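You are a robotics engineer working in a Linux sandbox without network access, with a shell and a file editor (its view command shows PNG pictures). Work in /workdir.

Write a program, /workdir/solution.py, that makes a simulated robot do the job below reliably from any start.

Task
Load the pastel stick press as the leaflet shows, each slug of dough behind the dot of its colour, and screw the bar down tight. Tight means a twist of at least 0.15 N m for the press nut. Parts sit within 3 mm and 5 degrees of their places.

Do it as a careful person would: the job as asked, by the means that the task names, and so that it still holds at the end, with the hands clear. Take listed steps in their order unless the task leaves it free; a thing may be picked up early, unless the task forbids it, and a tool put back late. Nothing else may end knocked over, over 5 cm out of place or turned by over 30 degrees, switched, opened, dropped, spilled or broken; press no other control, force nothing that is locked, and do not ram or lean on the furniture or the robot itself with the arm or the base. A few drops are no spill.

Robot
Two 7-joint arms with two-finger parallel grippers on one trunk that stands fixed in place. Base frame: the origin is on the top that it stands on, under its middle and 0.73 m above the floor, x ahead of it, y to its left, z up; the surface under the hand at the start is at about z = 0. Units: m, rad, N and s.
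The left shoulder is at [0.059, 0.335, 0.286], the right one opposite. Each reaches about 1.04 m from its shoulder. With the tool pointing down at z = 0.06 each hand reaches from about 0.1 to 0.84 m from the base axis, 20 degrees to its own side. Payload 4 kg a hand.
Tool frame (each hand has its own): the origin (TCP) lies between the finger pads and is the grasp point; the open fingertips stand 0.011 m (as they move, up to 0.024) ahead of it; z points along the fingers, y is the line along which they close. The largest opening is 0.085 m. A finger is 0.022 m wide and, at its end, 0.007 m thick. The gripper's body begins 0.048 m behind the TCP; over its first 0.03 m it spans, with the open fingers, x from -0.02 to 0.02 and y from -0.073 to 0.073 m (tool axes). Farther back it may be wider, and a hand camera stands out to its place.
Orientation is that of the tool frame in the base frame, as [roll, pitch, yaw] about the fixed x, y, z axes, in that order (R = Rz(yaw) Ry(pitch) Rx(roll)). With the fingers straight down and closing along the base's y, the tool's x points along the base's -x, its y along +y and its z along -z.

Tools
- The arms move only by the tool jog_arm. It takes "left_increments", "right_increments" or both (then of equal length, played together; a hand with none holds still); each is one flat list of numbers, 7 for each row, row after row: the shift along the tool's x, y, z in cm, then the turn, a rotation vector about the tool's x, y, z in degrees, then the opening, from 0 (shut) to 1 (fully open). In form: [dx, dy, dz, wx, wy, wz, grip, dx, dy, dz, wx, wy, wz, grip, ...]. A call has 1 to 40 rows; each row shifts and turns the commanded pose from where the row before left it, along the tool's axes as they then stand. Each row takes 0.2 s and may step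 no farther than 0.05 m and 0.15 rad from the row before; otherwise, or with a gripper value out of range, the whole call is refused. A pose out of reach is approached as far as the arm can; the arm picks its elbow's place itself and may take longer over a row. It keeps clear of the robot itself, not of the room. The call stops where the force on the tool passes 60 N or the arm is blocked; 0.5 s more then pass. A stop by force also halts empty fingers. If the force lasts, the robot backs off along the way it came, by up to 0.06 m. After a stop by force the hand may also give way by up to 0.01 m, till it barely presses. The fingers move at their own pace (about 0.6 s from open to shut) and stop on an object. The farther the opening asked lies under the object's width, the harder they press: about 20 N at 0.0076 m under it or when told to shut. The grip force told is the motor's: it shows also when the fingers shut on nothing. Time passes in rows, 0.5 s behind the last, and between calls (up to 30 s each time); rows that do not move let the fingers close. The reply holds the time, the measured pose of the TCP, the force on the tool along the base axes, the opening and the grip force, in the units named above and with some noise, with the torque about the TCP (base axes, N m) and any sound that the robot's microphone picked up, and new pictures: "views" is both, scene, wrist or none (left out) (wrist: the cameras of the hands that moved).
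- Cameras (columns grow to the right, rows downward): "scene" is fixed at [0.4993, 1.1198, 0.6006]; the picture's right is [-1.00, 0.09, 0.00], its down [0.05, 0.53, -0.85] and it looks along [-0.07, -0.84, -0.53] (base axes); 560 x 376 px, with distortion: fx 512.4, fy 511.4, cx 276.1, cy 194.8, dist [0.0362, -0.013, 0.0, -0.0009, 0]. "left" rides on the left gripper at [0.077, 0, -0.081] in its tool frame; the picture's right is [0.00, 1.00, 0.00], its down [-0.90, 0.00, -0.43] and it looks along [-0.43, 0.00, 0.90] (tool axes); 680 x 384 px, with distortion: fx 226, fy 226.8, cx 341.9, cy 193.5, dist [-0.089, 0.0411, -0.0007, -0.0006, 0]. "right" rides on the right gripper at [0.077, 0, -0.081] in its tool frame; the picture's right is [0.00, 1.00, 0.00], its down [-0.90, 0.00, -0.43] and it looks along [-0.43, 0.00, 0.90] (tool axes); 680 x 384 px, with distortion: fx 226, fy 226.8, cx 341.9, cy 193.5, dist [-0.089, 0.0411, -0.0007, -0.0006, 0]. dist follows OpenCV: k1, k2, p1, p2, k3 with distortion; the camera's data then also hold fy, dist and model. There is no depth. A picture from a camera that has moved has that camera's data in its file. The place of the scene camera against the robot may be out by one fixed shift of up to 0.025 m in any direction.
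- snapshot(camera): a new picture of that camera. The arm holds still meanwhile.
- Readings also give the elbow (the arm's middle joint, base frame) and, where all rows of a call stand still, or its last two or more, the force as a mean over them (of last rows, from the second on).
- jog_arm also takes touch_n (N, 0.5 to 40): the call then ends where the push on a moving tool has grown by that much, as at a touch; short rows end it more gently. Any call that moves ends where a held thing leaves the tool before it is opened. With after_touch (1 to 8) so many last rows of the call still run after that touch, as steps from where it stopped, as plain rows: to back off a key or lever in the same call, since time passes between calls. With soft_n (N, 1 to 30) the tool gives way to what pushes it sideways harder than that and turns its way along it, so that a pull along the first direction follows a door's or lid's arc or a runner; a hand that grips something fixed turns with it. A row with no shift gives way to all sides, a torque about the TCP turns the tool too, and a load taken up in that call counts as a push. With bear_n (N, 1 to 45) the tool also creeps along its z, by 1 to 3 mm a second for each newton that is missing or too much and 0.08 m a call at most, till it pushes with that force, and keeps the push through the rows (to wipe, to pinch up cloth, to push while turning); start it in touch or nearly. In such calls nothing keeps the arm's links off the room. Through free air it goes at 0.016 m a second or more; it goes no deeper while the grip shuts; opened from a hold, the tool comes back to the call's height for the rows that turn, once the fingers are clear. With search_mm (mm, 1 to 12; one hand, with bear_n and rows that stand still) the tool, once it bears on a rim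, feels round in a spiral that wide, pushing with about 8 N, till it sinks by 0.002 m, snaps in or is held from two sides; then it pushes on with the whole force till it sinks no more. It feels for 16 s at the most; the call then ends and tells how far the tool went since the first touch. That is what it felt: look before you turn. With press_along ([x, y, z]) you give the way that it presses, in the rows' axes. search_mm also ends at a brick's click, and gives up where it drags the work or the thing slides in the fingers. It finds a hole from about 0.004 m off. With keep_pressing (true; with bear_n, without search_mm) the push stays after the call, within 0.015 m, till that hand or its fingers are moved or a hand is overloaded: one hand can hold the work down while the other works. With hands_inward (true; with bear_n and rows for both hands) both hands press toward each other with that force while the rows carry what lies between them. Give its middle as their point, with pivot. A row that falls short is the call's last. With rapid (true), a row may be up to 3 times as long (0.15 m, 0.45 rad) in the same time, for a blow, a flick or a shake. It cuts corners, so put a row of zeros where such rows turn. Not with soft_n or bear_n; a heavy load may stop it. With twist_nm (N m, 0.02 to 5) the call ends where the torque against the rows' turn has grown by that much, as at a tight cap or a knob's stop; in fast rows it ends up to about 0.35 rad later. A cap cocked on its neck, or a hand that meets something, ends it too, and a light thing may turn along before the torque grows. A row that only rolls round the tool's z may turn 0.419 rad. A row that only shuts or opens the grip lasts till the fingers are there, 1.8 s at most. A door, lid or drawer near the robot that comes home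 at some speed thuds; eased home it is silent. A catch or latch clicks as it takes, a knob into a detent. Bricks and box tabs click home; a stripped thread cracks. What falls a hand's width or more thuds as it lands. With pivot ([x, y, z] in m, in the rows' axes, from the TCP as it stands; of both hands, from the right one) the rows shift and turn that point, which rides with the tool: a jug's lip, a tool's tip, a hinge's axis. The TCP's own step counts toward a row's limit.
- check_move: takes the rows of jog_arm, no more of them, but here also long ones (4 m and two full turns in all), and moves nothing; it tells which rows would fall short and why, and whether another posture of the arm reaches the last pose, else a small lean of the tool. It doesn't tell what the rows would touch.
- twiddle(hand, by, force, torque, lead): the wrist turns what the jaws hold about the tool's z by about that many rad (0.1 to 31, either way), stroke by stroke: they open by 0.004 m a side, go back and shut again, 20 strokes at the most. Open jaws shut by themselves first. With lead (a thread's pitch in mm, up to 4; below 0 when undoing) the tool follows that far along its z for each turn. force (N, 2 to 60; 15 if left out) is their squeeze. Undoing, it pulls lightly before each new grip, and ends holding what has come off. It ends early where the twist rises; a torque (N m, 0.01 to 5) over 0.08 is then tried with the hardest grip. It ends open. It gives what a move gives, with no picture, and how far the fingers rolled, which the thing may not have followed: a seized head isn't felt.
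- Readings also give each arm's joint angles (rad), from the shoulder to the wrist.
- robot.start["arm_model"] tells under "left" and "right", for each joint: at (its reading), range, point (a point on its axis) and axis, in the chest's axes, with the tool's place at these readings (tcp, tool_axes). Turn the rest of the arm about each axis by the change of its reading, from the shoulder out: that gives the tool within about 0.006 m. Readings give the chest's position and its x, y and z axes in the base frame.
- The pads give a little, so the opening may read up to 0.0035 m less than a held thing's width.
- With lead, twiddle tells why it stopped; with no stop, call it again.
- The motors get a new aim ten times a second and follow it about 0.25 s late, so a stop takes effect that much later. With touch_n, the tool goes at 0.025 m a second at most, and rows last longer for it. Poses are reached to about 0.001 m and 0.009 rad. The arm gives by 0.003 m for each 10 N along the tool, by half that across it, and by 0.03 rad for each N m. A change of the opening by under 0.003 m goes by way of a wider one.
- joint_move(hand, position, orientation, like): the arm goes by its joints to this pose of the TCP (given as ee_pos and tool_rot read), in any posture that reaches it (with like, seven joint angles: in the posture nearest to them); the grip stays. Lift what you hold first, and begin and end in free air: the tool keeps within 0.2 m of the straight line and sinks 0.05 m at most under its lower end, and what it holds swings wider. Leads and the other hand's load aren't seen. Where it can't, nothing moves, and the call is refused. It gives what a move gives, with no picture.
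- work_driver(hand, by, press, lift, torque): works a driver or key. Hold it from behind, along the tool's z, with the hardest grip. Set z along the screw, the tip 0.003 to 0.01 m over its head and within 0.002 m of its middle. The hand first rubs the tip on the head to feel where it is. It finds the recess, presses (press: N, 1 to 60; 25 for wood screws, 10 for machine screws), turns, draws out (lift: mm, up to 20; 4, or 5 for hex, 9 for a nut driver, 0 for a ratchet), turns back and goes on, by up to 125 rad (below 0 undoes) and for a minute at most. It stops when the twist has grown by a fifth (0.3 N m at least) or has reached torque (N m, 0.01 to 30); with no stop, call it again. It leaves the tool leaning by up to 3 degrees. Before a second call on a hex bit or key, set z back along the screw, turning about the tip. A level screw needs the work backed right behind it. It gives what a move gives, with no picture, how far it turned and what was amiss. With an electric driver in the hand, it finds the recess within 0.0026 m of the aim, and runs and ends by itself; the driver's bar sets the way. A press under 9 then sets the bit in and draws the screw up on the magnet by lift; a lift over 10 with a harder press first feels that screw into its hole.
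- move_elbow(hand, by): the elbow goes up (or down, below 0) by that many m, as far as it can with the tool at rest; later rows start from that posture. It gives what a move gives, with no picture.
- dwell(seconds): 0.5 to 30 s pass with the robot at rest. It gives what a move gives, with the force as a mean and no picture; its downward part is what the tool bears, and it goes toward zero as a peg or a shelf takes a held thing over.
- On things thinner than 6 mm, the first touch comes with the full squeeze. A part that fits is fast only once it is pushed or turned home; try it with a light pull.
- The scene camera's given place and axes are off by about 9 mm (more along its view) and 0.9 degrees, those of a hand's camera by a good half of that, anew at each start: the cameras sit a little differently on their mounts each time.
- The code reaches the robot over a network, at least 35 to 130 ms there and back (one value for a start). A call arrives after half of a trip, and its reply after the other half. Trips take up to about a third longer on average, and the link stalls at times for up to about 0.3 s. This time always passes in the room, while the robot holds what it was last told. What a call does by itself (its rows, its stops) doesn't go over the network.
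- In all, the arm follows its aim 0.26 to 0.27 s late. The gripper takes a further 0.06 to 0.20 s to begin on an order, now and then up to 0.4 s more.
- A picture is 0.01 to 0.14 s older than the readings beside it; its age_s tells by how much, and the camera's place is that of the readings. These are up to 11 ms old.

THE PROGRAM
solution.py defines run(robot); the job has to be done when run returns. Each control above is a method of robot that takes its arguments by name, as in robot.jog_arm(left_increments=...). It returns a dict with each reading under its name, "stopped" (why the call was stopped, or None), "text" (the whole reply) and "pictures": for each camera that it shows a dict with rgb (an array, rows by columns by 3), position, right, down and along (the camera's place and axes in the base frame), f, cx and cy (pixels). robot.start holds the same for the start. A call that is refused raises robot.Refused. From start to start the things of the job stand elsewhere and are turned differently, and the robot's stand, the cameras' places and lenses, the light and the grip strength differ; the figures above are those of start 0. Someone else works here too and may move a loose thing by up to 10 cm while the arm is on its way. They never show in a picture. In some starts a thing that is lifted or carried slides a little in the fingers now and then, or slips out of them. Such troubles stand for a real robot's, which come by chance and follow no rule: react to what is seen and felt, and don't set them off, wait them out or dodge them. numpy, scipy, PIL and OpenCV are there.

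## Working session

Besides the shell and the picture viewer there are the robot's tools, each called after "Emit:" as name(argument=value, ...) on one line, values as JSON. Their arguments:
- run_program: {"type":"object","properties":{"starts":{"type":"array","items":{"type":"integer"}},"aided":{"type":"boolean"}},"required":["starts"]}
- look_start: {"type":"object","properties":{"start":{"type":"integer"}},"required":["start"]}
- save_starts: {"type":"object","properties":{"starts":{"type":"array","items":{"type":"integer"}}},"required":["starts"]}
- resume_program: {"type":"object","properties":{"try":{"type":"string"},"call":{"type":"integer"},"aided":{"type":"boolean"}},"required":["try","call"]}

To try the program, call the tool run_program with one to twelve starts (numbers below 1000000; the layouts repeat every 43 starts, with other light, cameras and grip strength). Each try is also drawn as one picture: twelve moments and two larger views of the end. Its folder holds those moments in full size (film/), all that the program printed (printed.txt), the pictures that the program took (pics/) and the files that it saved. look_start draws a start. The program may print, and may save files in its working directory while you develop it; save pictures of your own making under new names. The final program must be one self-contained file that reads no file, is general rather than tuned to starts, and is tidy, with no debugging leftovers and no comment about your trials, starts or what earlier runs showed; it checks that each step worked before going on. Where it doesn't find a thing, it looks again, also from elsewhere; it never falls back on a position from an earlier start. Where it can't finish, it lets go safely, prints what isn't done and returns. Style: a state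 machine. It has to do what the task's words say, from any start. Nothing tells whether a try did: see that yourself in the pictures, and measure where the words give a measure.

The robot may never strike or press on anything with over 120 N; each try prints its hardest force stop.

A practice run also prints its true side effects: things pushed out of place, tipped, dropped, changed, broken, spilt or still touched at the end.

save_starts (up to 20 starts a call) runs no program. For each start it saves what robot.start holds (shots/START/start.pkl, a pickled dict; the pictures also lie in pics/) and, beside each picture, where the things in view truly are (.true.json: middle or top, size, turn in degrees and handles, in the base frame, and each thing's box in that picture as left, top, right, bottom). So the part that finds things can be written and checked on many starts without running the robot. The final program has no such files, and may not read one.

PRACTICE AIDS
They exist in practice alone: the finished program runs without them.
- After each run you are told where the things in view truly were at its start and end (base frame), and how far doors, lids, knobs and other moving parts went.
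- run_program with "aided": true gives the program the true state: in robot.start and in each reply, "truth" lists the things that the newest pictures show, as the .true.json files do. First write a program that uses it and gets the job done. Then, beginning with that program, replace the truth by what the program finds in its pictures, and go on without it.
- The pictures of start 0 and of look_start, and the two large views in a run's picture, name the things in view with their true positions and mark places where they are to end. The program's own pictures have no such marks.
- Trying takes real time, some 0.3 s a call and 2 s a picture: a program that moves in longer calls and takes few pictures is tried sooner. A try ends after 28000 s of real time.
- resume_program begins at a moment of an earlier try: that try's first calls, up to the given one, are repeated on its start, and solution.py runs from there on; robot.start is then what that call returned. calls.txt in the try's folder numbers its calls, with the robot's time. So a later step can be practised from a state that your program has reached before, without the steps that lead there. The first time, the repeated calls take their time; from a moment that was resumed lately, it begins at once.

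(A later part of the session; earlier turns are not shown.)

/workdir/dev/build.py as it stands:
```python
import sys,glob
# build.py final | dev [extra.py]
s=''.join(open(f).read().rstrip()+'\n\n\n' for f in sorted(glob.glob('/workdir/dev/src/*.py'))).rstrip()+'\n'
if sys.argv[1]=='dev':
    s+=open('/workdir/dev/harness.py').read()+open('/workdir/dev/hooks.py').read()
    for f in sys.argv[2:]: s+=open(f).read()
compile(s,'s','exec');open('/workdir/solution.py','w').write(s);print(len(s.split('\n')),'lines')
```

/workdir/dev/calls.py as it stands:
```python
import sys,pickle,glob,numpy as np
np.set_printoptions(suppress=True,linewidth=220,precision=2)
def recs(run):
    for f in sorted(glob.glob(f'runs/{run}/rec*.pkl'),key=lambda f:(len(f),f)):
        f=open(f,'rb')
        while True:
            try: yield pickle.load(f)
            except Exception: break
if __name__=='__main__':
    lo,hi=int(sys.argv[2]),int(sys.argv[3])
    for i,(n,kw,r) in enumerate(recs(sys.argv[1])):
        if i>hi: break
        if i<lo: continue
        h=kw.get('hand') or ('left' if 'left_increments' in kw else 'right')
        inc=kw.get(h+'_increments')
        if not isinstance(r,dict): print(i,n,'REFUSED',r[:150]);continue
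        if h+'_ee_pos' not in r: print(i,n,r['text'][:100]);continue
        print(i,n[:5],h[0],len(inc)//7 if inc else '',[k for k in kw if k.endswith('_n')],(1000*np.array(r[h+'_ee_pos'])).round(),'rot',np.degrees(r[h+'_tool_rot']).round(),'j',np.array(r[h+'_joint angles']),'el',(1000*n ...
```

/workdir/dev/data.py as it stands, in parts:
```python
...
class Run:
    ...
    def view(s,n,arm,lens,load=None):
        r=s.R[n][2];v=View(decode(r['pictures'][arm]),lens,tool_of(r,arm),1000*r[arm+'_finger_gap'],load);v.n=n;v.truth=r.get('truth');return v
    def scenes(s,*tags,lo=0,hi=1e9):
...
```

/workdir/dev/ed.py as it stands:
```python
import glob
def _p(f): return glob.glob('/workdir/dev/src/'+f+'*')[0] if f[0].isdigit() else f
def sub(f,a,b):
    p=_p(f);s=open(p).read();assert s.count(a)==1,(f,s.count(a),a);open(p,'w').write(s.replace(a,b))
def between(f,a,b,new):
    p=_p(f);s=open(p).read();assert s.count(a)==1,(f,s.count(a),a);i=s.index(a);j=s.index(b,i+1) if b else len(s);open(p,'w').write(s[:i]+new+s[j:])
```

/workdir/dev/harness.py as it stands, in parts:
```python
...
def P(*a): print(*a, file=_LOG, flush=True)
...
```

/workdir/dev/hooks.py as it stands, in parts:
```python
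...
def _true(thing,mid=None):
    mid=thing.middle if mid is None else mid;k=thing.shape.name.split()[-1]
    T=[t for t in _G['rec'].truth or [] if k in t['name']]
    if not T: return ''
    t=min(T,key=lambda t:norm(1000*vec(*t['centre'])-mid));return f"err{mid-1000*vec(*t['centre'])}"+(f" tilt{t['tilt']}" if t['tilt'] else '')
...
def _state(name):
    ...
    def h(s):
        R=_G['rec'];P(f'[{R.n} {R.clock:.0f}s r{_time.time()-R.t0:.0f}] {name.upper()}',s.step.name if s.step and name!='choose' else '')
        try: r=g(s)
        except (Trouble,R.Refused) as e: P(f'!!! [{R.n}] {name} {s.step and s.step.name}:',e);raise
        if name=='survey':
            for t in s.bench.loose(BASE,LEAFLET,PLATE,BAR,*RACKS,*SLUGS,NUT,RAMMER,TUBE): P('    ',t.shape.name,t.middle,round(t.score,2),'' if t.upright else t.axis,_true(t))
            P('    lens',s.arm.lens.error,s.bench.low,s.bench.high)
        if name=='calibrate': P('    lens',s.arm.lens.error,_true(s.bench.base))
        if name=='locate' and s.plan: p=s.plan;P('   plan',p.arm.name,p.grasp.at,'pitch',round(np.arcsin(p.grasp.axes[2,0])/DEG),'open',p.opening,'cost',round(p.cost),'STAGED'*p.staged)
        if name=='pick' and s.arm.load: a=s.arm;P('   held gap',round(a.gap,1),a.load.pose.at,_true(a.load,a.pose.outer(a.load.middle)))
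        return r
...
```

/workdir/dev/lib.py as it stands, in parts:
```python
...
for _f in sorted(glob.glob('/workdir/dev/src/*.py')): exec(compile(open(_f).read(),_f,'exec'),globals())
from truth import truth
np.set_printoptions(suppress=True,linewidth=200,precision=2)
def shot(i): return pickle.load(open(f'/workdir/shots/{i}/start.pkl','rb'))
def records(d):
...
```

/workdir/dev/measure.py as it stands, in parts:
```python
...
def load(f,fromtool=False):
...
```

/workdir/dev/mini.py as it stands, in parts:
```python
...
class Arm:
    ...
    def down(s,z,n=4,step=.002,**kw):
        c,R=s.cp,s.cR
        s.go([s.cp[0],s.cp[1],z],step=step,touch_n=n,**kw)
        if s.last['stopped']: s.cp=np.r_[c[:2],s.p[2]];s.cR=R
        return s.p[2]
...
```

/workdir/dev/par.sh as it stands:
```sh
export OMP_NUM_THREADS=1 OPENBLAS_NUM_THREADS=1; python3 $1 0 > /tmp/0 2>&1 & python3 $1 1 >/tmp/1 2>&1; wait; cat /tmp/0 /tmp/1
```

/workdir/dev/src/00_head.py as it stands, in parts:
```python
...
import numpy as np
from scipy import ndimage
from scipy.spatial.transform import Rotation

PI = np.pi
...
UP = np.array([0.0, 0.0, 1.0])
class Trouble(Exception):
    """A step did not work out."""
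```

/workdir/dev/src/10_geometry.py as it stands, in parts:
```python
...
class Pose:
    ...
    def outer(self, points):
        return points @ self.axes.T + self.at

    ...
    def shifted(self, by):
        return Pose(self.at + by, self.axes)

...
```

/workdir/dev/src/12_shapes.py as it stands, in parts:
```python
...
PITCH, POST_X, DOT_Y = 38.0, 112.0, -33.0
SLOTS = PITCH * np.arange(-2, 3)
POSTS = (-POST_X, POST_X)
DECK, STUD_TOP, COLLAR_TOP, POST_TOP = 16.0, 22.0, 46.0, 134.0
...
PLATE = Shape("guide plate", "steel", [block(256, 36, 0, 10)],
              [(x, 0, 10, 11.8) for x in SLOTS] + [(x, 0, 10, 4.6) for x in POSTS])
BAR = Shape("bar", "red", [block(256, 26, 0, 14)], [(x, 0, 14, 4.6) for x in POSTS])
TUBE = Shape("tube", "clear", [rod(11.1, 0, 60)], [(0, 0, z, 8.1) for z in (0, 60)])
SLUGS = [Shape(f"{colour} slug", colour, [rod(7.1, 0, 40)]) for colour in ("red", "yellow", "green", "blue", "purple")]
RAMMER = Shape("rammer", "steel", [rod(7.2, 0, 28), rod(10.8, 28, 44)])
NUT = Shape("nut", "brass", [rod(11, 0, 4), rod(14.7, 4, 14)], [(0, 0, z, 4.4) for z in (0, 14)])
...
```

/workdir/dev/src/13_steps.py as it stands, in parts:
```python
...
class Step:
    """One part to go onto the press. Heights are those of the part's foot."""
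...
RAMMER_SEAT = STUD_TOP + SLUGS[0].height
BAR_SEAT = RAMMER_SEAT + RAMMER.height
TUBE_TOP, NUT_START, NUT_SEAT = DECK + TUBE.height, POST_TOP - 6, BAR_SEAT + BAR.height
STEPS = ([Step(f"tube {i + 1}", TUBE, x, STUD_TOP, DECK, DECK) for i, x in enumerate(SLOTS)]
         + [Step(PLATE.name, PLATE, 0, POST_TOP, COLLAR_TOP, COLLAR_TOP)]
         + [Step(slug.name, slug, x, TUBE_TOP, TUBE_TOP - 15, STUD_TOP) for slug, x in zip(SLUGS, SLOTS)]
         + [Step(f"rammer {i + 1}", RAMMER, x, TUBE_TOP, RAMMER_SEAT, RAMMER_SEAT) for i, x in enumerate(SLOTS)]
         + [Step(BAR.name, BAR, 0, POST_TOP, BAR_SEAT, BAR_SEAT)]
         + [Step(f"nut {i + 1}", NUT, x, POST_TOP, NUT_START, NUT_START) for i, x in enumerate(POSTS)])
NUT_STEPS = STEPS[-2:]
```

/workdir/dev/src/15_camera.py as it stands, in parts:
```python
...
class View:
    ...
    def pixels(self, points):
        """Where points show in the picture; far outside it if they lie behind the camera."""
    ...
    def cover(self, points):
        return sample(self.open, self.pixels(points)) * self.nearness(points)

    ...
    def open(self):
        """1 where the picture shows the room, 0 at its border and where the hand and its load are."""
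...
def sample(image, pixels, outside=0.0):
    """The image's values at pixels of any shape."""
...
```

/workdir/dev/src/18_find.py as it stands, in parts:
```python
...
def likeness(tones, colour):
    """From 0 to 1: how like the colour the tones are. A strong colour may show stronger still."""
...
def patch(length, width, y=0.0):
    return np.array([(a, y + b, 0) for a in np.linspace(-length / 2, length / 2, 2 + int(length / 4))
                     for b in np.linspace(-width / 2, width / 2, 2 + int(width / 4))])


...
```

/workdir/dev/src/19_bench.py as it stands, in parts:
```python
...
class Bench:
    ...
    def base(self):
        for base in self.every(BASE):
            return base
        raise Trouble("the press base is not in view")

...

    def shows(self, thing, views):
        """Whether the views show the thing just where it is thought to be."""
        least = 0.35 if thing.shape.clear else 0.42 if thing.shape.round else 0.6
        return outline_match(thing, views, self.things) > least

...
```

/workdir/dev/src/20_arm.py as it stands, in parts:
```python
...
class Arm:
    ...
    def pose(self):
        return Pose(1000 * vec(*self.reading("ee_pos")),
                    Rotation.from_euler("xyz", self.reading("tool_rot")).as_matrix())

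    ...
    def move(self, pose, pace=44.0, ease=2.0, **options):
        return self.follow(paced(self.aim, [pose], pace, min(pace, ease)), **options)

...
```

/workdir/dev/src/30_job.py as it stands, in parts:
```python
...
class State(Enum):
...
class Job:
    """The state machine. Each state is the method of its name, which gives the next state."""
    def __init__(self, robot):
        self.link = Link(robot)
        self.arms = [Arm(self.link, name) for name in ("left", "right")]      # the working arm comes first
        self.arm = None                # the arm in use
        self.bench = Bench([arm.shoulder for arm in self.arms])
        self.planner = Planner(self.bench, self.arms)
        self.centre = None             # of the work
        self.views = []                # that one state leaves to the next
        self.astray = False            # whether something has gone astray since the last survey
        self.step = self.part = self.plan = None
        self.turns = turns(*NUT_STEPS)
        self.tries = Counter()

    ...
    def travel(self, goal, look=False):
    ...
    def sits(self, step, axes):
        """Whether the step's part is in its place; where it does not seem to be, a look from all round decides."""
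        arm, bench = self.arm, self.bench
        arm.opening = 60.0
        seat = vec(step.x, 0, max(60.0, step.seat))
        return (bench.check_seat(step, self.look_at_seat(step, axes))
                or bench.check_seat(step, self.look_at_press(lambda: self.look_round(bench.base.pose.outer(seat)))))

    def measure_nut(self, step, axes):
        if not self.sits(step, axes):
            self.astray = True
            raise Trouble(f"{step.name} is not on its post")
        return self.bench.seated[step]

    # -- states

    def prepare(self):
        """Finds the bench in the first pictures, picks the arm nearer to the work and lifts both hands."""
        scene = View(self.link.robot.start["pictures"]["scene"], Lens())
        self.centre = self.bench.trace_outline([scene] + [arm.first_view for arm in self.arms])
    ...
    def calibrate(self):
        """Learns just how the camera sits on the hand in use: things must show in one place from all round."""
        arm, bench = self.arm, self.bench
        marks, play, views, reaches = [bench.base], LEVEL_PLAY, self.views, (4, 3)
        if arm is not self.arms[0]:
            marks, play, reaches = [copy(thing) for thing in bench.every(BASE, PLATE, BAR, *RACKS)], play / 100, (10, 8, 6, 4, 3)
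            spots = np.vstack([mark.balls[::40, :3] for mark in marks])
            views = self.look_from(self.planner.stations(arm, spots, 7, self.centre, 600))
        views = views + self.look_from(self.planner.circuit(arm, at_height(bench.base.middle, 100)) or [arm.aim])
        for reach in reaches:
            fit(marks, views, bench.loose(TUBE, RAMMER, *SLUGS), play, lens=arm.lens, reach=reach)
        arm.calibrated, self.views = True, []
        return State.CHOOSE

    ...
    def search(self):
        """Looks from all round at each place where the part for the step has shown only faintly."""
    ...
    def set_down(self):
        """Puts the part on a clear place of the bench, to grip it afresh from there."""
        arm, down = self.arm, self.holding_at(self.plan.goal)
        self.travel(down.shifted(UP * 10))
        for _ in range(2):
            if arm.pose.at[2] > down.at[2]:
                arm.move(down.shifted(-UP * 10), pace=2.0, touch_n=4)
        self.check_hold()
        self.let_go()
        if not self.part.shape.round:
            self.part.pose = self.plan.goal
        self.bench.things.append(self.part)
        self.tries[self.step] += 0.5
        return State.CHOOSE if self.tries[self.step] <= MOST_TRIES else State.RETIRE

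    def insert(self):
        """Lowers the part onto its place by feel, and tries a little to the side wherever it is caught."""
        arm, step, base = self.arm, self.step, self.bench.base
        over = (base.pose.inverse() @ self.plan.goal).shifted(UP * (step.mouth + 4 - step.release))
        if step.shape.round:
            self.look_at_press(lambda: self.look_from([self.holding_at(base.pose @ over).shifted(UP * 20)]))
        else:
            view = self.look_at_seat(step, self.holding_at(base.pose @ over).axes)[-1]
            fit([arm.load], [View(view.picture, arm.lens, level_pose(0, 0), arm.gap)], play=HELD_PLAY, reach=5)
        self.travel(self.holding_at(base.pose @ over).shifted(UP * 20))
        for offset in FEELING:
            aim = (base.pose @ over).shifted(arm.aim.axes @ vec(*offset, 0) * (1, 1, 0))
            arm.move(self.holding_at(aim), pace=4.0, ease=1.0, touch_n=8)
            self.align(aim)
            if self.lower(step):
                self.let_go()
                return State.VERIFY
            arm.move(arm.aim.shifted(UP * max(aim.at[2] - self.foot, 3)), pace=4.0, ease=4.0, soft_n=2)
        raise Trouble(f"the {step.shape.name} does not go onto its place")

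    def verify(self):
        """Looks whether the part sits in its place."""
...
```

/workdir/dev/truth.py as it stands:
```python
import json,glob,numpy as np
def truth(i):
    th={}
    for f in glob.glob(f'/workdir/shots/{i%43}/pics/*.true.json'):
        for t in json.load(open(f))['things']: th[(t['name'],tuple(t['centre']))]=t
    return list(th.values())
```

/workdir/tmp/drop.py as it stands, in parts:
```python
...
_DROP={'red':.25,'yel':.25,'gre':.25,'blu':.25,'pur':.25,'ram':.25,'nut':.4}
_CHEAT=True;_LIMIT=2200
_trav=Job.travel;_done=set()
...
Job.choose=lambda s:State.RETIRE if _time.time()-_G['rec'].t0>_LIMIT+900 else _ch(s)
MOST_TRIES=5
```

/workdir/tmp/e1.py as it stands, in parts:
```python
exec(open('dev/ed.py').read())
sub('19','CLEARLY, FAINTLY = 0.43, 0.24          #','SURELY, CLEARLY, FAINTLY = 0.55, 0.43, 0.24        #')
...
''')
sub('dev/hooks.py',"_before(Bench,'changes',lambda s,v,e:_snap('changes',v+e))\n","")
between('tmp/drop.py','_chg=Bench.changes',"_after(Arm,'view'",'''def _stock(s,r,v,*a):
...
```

```bash
cd /workdir; cp -r dev/src tmp/src_026; cat > dev/nuts.sh <<'E'
for r in runs/$1*; do grep "seat nut\|   twiddle" $r/log.txt | python3 -c "
import sys,re
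o='$r'[9:];t=0
for l in sys.stdin:
    if 'seat' in l:
        o+=(f' r{t:.1f}{k}' if t else '')+' n%s:%s'%(l.split()[2],l.replace(']','').split()[-1]);t=0
    else: m=re.search(r'\((\S+), (True|False)\)',l);t+=float(m[1]);k='T'*(m[2]=='True')
print(o)"; done
E
sh dev/nuts.sh 026; grep -B48 -A12 "does not go" runs/026_start33/log.txt | grep -v "touch False\|CHOOSE" | cut -c1-150
```

```text
start24 n1:128.1 n1:128.2 n2:False n2:128.2 n2:127.1 r31.3 n2:120.8 n1:127.7 r42.7T n1:119.1 n2:121.2 r5.5T n2:120. n1:119.1 r0.0T n1:119.2
start29 n1:128.8 n2:127.4 n2:127.4 r32.8 n2:120.9 n1:127.8 r41.9T n1:119.3 n2:120.9 r4.1T n2:120. n1:119.5 r0.0T n1:119.6
start33 n1:128. n2:127.1 n2:127.2 r31.8 n2:122.4 n1:129.1 r42.9T n1:119.1 n2:122.5 r3.7T n2:119.6 n1:119.1 r0.0T n1:119.8
start34 n1:128. n2:127.4 n2:127.5 r33.1 n2:120.9 n1:128. r40.7T n1:120.3 n2:121.3 r0.9T n2:120.9 n1:120. r0.0T n1:119.9
start36 n1:128. n2:127.6 n2:128. r35.7 n2:120.6 n1:128.4 r40.1T n1:120.2 n2:120.4 r0.2T n2:120.6 n1:120.2 r0.0T n1:120.1
start37 n1:128. n2:127.6 n2:127.6 r33.9 n2:120.4 n1:127.8 r39.1T n1:120.5 n2:120.5 r2.8T n2:119.9 n1:119.7 r0.0T n1:120.1
start38 n1:127.8 n2:127. n2:128.4 r37.9 n2:120. n1:128.3 r36.4T n1:120.6 n2:119. r0.3T n2:120. n1:121.9 r0.0T n1:120.2
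start40 n1:128.1 n2:127.8 n2:126.9 r30.1 n2:120.9 n1:127.7 r43.8T n1:119. n2:121.1 r7.7T n2:119.7 n1:119. r0.2T n1:119.
   seat tube 3 2 0.75 False
[75 216s r289] LOCATE tube 4
   refind tube True [ 476.3 -731.8   30. ] 0.75 err[ 0.3  0.2 -0. ]
   refind tube True [ 552.7 -667.8   37.7] 0.55 err[0.7 0.2 3.7]
   refind rack True [ 550.3 -631.6    6. ] 0.65 
   plan right [ 476.3 -731.8   60.2] pitch 0 open 46.2 cost 6 
[78 225s r299] PICK tube 4
   held gap 20.9 [-0.5  0.  59.6] err[-0.3  0.3 14. ]
[84 236s r309] INSERT tube 4
   refind press base True [ 480.8 -408.8   67. ] 0.68 err[0.8 0.2 0. ]
   touch True [-0.1  0.6  4. ] foot 30.0 F [-0.8, 0.4, 0.1]
   aligned 87 [-0.3 -0.2  4. ] aim [0.4 0.5 0. ] err[-0.1  0.1 14. ]
   touch True [-0.4 -0.5 15.9] foot 29.9 F [1.2, 0.0, 1.3]
   touch True [-0.3 -0.3  4.1] foot 30.1 F [-0.2, 0.8, -0.6]
   aligned 90 [-0.3 -0.3  4.1] aim [0. 0. 0.] err[ 0.   0.2 14.1]
   touch True [ 0.   0.1 16.1] foot 30.1 F [0.3, -0.6, -1.1]
   touch True [ 0.5 -0.5  4.1] foot 30.1 F [0.4, -0.1, 0.9]
   aligned 96 [ 0.3 -0.6  4.1] aim [-0.6  1.   0. ] err[ 0.4  0.  14.1]
   touch True [ 0.4 -0.9 16.1] foot 30.1 F [1.2, -0.5, 0.4]
   touch True [-0.7  0.6  4.1] foot 30.1 F [-1.4, 0.4, -0.8]
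   aligned 102 [-0.6  1.   4.1] aim [ 1.3 -2.2  0. ] err[-0.   0.2 14.1] tilt1
   touch True [-1.2  1.9 16.2] foot 30.2 F [-1.0, 0.4, 0.7]
   touch True [ 0. -1.  4.] foot 30.0 F [-0.8, -0.5, 0.5]
   aligned 108 [-0.  -0.6  3.9] aim [-0.   0.8  0.1] err[ 0.4 -0.1 13.9] tilt1
   touch True [ 0.  -0.6 15.8] foot 29.9 F [-0.5, -0.5, 1.1]
   touch True [1.4 0.5 4. ] foot 30.0 F [0.1, 0.4, 0.7]
   aligned 114 [0.3 0.6 4.2] aim [-0.2 -1.3 -0.2] err[-0.3  0.1 14.2] tilt1
   touch True [ 0.2  1.2 16.3] foot 30.1 F [0.3, 1.2, 0.4]
   touch True [ 1.4 -1.2  3.9] foot 29.9 F [0.0, 0.1, 0.5]
   aligned 120 [-0.  -0.5  4.4] aim [-0.8  2.2 -0.5] err[-1.2  1.2 14.4] tilt2
   touch True [ 0.7 -2.1 16.9] foot 30.4 F [1.1, -0.2, 0.5]
   touch True [-2.3  1.9  4. ] foot 30.0 F [-0.4, 0.3, 0.5]
   aligned 126 [-0.8  0.5  4.3] aim [ 2.7 -1.7 -0.3] err[ 1.1 -0.5 14.3] tilt3
   touch True [-1.9  0.8 16.9] foot 30.6 F [0.5, -0.1, 1.3]
   aligned 132 [1.1 0.2 4. ] aim [-3.2  0.  -2. ] err[-0.4 -0.1 14. ] tilt1
   touch True [ 3.1  0.1 18.1] foot 30.1 F [-0.2, 0.0, -0.2]
   touch True [-1.7  0.3  3.6] foot 29.6 F [-0.9, 0.1, -0.2]
   aligned 138 [-1.6 -0.1  3.7] aim [ 3.4 -0.4 -0.1] err[ 0.3  0.2 13.7] tilt1
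   touch True [-2.9  0.2 15.9] foot 29.8 F [-1.2, -0.5, 1.2]
   touch True [0.9 1.  3.9] foot 29.9 F [-0.2, 0.5, 0.9]
   aligned 144 [0.6 1.2 3.9] aim [-0.9 -2.3  0. ] err[ 0.1  0.1 13.9] tilt2
   touch True [ 1.1  2.2 15.9] foot 29.9 F [0.1, 0.8, 0.5]
   touch True [ 0.5 -1.3  3.8] foot 29.8 F [0.8, -2.7, -0.5]
   aligned 150 [-0.3 -0.1  3.9] aim [ 0.2  0.7 -0.1] err[-0.3  1.  13.9] tilt2
   touch True [-0.3 -0.7 16. ] foot 29.9 F [-0.1, 0.0, 0.3]
!!! [152] insert tube 4: the tube does not go onto its place
[152 304s r414] RECOVER tube 4
[152 304s r414] SET_DOWN tube 4
   touch True [ 0.1  0.1 20.9] foot 13.9 F [-0.2, 0.4, 0.2]
   touch True [ 0.3  0.1 20.9] foot 13.9 F [0.1, 0.0, 0.0]
[157 312s r424] LOCATE tube 4
   refind tube True [ 633.6 -381.3   30. ] 0.82 err[-0.4 -0.3 -0. ]
   plan right [ 633.6 -381.3   60.2] pitch 0 open 46.2 cost 6 
[160 321s r433] PICK tube 4
   held gap 20.9 [ 0.5  0.  59.6] err[ 0.3 -0.2 -0.2]
[166 331s r442] INSERT tube 4
```

View /workdir/runs/026_start34/film.png

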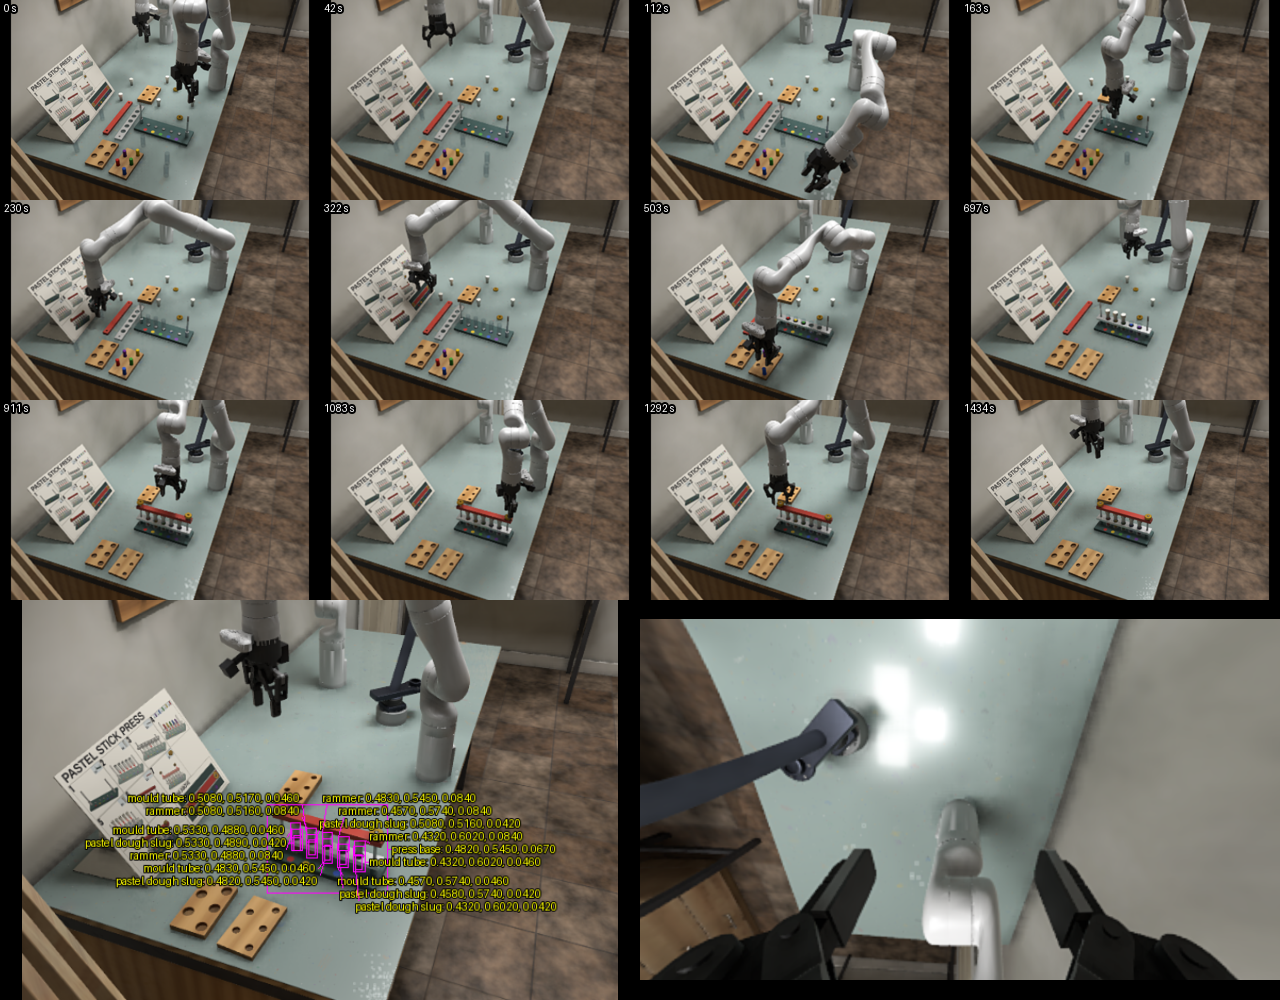

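```bash
cd /workdir; cat > tmp/s.py <<'E'
import sys,glob,re,os;sys.path.insert(0,'dev')
from calls import *
for d in sorted(glob.glob('runs/02[2,4,6]*')):
    L=open(d+'/log.txt').read();E=[(int(m[1]),m[2]) for m in re.finditer(r'!!! \[(\d+)\] \w+ (.*): .*left the fingers',L)]
    if not E or 'FORCED' in L and not 'bar:' in L: continue
    R=[(n,kw,{k:v for k,v in r.items() if k not in('pictures','truth')} if isinstance(r,dict) else r) for n,kw,r in recs(os.path.basename(d))]
    for n,s in E:
        print(d[5:],s)
        for i in range(n-2,n+1):
            _,kw,r=R[i];h='left' if 'left_increments' in kw else 'right'
            if h+'_ee_pos' in r: print('   ',i,len(kw.get(h+'_increments',[]))//7,(1000*np.array(r[h+'_ee_pos'])).round(),round(1000*r[h+'_finger_gap'],1),r[h+'_finger_force'],r[h+'_force'],r[h+'_ft_torque'],(r['stopped'] or '')[:18],r.get('heard',''))
E
python3 tmp/s.py
```

```text
022_start36 tube 1
    29 2 [ 741. -374.   60.] 22.0 38.0 [0.5, -0.2, 0.7] [0.0, 0.01, 0.02]  
    30 3 [ 740. -375.   74.] 22.0 38.6 [-0.3, 0.0, 0.0] [0.02, 0.0, 0.02]  
    31 13 [ 592. -413.  124.] 13.0 0.1 [-0.3, -0.9, -2.2] [-0.03, -0.03, 0.0] stopped in row 9 ( 
022_start36 tube 5
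    153 2 [ 405. -313.   60.] 20.7 38.0 [0.4, 0.4, 0.0] [-0.01, -0.04, 0.0]  
    154 3 [ 405. -313.   74.] 20.7 37.9 [1.1, -0.3, -0.5] [-0.03, -0.01, 0.0]  
    155 18 [ 688. -304.  169.] 13.2 0.1 [-0.5, -0.9, -3.3] [0.03, -0.01, -0.01] stopped in row 12  thud
022_start5 bar
    298 2 [ 423. -571.   27.] 26.2 35.4 [-0.4, 1.5, 0.0] [-0.06, -0.09, 0.01]  
    299 3 [ 422. -571.   41.] 26.2 35.8 [-0.4, 0.0, -1.8] [0.03, 0.01, 0.02]  
    300 20 [ 480. -505.  179.] 16.5 0.1 [1.2, 2.8, -0.8] [-0.34, 0.09, 0.05] stopped in row 9 ( 
022_start5 bar
    330 2 [ 423. -572.   27.] 26.0 33.0 [0.1, 0.3, -0.1] [-0.01, -0.05, -0.01]  
    331 3 [ 423. -572.   42.] 26.0 32.9 [0.2, -0.2, -3.0] [-0.02, 0.0, -0.03]  
    332 20 [ 475. -512.  178.] 17.2 0.1 [1.5, 2.4, 0.1] [-0.18, 0.08, 0.01] stopped in row 9 ( 
024_start25 rammer 2
    234 2 [289. 481.  51.] 20.9 37.1 [-0.3, 0.6, 0.0] [0.01, 0.02, 0.01]  
    235 3 [290. 481.  65.] 20.9 37.1 [1.0, -0.3, 0.3] [0.01, -0.02, 0.0]  
    236 22 [348. 431. 141.] 12.0 0.1 [-0.2, 0.1, 0.5] [0.0, -0.05, 0.01] stopped in row 11  thud
024_start25 bar
    383 3 [511. 219.  41.] 26.0 31.9 [-0.1, -0.6, -1.7] [0.04, 0.03, -0.01]  
    384 11 [492. 304. 164.] 26.0 30.8 [-0.7, -1.1, -2.9] [-0.03, 0.01, 0.02]  
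    385 13 [346. 446. 164.] 17.1 0.1 [0.1, 0.2, -0.5] [0.02, -0.03, -0.02]  thud
024_start31 bar
    288 2 [513. 357.  27.] 26.1 32.3 [-0.1, -0.3, -0.7] [-0.02, -0.02, 0.02]  
    289 3 [513. 357.  41.] 26.1 31.7 [0.5, 0.0, -2.4] [0.0, 0.02, 0.0]  
    290 22 [458. 438. 126.] 16.3 0.3 [0.0, 0.1, 0.2] [0.04, 0.05, 0.01] stopped in row 9 ( 
024_start5 nut 1
    351 2 [ 414. -263.   27.] 28.7 38.7 [0.3, -0.7, 0.1] [-0.01, 0.01, -0.02]  
    352 3 [ 414. -263.   41.] 28.7 40.0 [-0.6, 0.2, -0.7] [-0.01, 0.03, -0.03]  
    353 31 [ 479. -274.  119.] 19.8 0.2 [0.3, -0.3, -0.9] [0.02, 0.0, -0.01] stopped in row 9 ( 
026_start24 nut 2
    360 2 [184. 182.  28.] 30.8 32.6 [0.1, -0.1, -0.5] [0.01, 0.0, 0.04]  
    361 3 [183. 181.  42.] 30.8 31.9 [0.4, -0.1, -1.1] [-0.02, -0.03, 0.03]  
    362 21 [172. 242. 131.] 21.0 0.2 [0.7, 0.9, -0.3] [0.03, 0.01, 0.01] stopped in row 8 ( 
026_start38 tube 1
    31 2 [ 629. -394.   61.] 21.0 36.4 [0.0, 0.6, -0.1] [0.03, -0.02, -0.01]  
    32 3 [ 629. -394.   76.] 21.0 36.8 [-0.2, -0.1, -0.3] [0.01, -0.03, 0.04]  
    33 30 [ 570. -382.  141.] 13.9 0.1 [0.6, -0.7, 0.0] [-0.01, 0.03, -0.01] stopped in row 13  
026_start38 tube 1
    62 2 [ 460. -764.   60.] 21.1 37.2 [0.4, 0.3, 0.9] [-0.01, -0.01, 0.01]  
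    63 3 [ 460. -764.   74.] 21.1 37.2 [0.1, 0.2, -0.6] [-0.03, -0.02, 0.03]  
    64 25 [ 470. -551.  142.] 13.2 0.0 [0.3, -1.1, -0.7] [0.05, -0.04, 0.01] stopped in row 14  
```

```bash
cd /workdir; cat > tmp/e.py <<'E'
exec(open('dev/ed.py').read())
between('13','STEPS = ([','','''NUT_STEPS = [Step(f"nut {i + 1}", NUT, x, POST_TOP, NUT_START, NUT_START) for i, x in enumerate(POSTS)]


def leaflet_steps(slugs):
    """All steps in their order, with these slugs from the first stud to the last."""
    return ([Step(f"tube {i + 1}", TUBE, x, STUD_TOP, DECK, DECK) for i, x in enumerate(SLOTS)]
            + [Step(PLATE.name, PLATE, 0, POST_TOP, COLLAR_TOP, COLLAR_TOP)]
            + [Step(slug.name, slug, x, TUBE_TOP, TUBE_TOP - 15, STUD_TOP) for slug, x in zip(slugs, SLOTS)]
            + [Step(f"rammer {i + 1}", RAMMER, x, TUBE_TOP, RAMMER_SEAT, RAMMER_SEAT) for i, x in enumerate(SLOTS)]
            + [Step(BAR.name, BAR, 0, POST_TOP, BAR_SEAT, BAR_SEAT)] + NUT_STEPS)


''')
sub('00','from scipy import ndimage\n','from scipy import ndimage\nfrom scipy.optimize import linear_sum_assignment\n')
sub('19','''    def shows(self''','''    def read_dots(self, views):
        """The slugs in the order of the coloured dots on the base."""
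        dots = self.base.pose.outer(np.array([patch(6, 6, DOT_Y) + (x, 0, DECK) for x in SLOTS]))
        matches = [sum(view.cover(dots) * likeness(sample(view.tones, view.pixels(dots)), slug.colour) for view in views)
                   for slug in SLUGS]
        return [SLUGS[i] for i in linear_sum_assignment(np.mean(matches, -1).T, maximize=True)[1]]

    def shows(self''')
sub('30','''        self.step = self.part = self.plan = None
''','''        self.steps = leaflet_steps(SLUGS)
        self.step = self.part = self.plan = None
''')
sub('30','''        arm.calibrated, self.views = True, []
''','''        if arm is self.arms[0]:
            self.steps = leaflet_steps(bench.read_dots(views))
        arm.calibrated, self.views = True, []
''')
p=_p('30');s=open(p).read();import re;s=re.sub(r'(?<![_A-Z])STEPS','self.steps',s);open(p,'w').write(s)
sub('30','''    def measure_nut(self, step, axes):
        if not self.sits(step, axes):
            self.astray = True
            raise Trouble(f"{step.name} is not on its post")
        return self.bench.seated[step]
''','''    def measure_nut(self, step, axes):
        """The nut on its post, at the mean of the heights seen and reckoned where the two agree."""
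        reckoned = self.bench.seated[step].pose.at[2]
        if not self.sits(step, axes):
            self.astray = True
            raise Trouble(f"{step.name} is not on its post")
        nut = self.bench.seated[step]
        if abs(doubt := reckoned - nut.pose.at[2]) < 2:
            nut.pose = nut.pose.shifted(UP * doubt / 2)
        return nut
''')
sub('30','''                return State.VERIFY
            arm.move(''','''                return State.VERIFY
            if (slide := self.foot - step.mouth) > 3:
                arm.load.pose = arm.load.pose.shifted(-UP @ arm.pose.axes * slide)
                raise Trouble(f"the {step.shape.name} meets the press too early")
            arm.move(''')
sub('30','self.travel(down.shifted(UP * 10))','self.travel(down.shifted(UP * 15))')
sub('dev/hooks.py',"P('    lens',s.arm.lens.error,_true(s.bench.base))","P('    lens',s.arm.lens.error,_true(s.bench.base),[x.name[:3] for x in s.steps[6:11]])")
sub('dev/lib.py',"from truth import truth\n","from truth import truth\nSTEPS=leaflet_steps(SLUGS)\n")
E
python3 tmp/e.py; cat > tmp/q.py <<'E'
import sys;sys.path.insert(0,'dev')
from data import *
names=sorted(os.path.basename(d) for d in glob.glob('runs/02[1-9]*'))
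seen=set();names=[n for n in names[::-1] if not (n[4:] in seen or seen.add(n[4:]))]
for n in names[int(sys.argv[1])::2]:
    try: R=Run(n);o=next(R.scenes('stock'))
    except Exception as e: continue
    print(n[9:],''.join(s.name[0] for s in o.bench.read_dots(o.views)),end=' ')
E
sh dev/par.sh tmp/q.py; echo; grep -h -A4 "INSERT" runs/02[46]*/log.txt | grep -c INSERT; python3 - <<'E'
import glob,re,collections
C=collections.defaultdict(list)
for f in glob.glob('/workdir/runs/02[46]*/log.txt'):
    for m in re.finditer(r'INSERT (.*)\n((?:  .*\n)*)',open(f).read()):
        k=m[1].split();k=k[0] if k[-1].isdigit() else k[-1]
        n=m[2].count('aligned')
        if n: C[k].append(n)
        if n>1: print(f[14:25],m[1],re.findall(r'aligned.*\n.*foot (\S+)',m[2]))
print({k:collections.Counter(v) for k,v in C.items()})
E
```

```text
40 rygbp 37 rygbp 34 rygbp 29 rygbp 31 rygbp 25 rygbp 9 rygbp 27 rygbp 23 rygbp 21 rygbp 17 rygbp 12 rygbp 7 rygbp 4 rygbp 18 rygbp 38 rygbp 36 rygbp 33 rygbp 24 rygbp 5 rygbp 30 rygbp 1 rygbp 28 rygbp 26 rygbp 22 rygbp 19 rygbp 14 rygbp 8 rygbp 6 rygbp 3 rygbp 10 rygbp 
301
024_start5/ tube 3 ['24.3', '24.2', '24.3', '24.3', '24.2', '24.3', '18.1']
024_start30 nut 1 ['132.4', '134.0', '134.1', '127.8']
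026_start33 tube 4 ['29.9', '30.1', '30.1', '30.2', '29.9', '30.1', '30.4', '30.6', '30.1', '29.8', '29.9', '29.9']
026_start33 tube 5 ['23.8', '24.0', '17.8']
{'tube': Counter({1: 78, 7: 1, 12: 1, 3: 1}), 'plate': Counter({1: 16}), 'slug': Counter({1: 80}), 'rammer': Counter({1: 75}), 'bar': Counter({1: 14}), 'nut': Counter({1: 27, 4: 1})}
```

```bash
cd /workdir; sed -i "s/^_DROP=.*/_DROP={'tub':.12,'red':.17,'yel':.17,'gre':.17,'blu':.17,'pur':.17,'ram':.12,'nut':.3,'gui':.5,'bar':.5}/; s/_LIMIT=2200/_LIMIT=2600/; s/MOST_TRIES=5/MOST_TRIES=7/" tmp/drop.py; cat >> tmp/drop.py <<'E'
Job.screw=lambda s:State.RETIRE
E
python3 dev/build.py dev tmp/drop.py
```

```text
2199 lines
```

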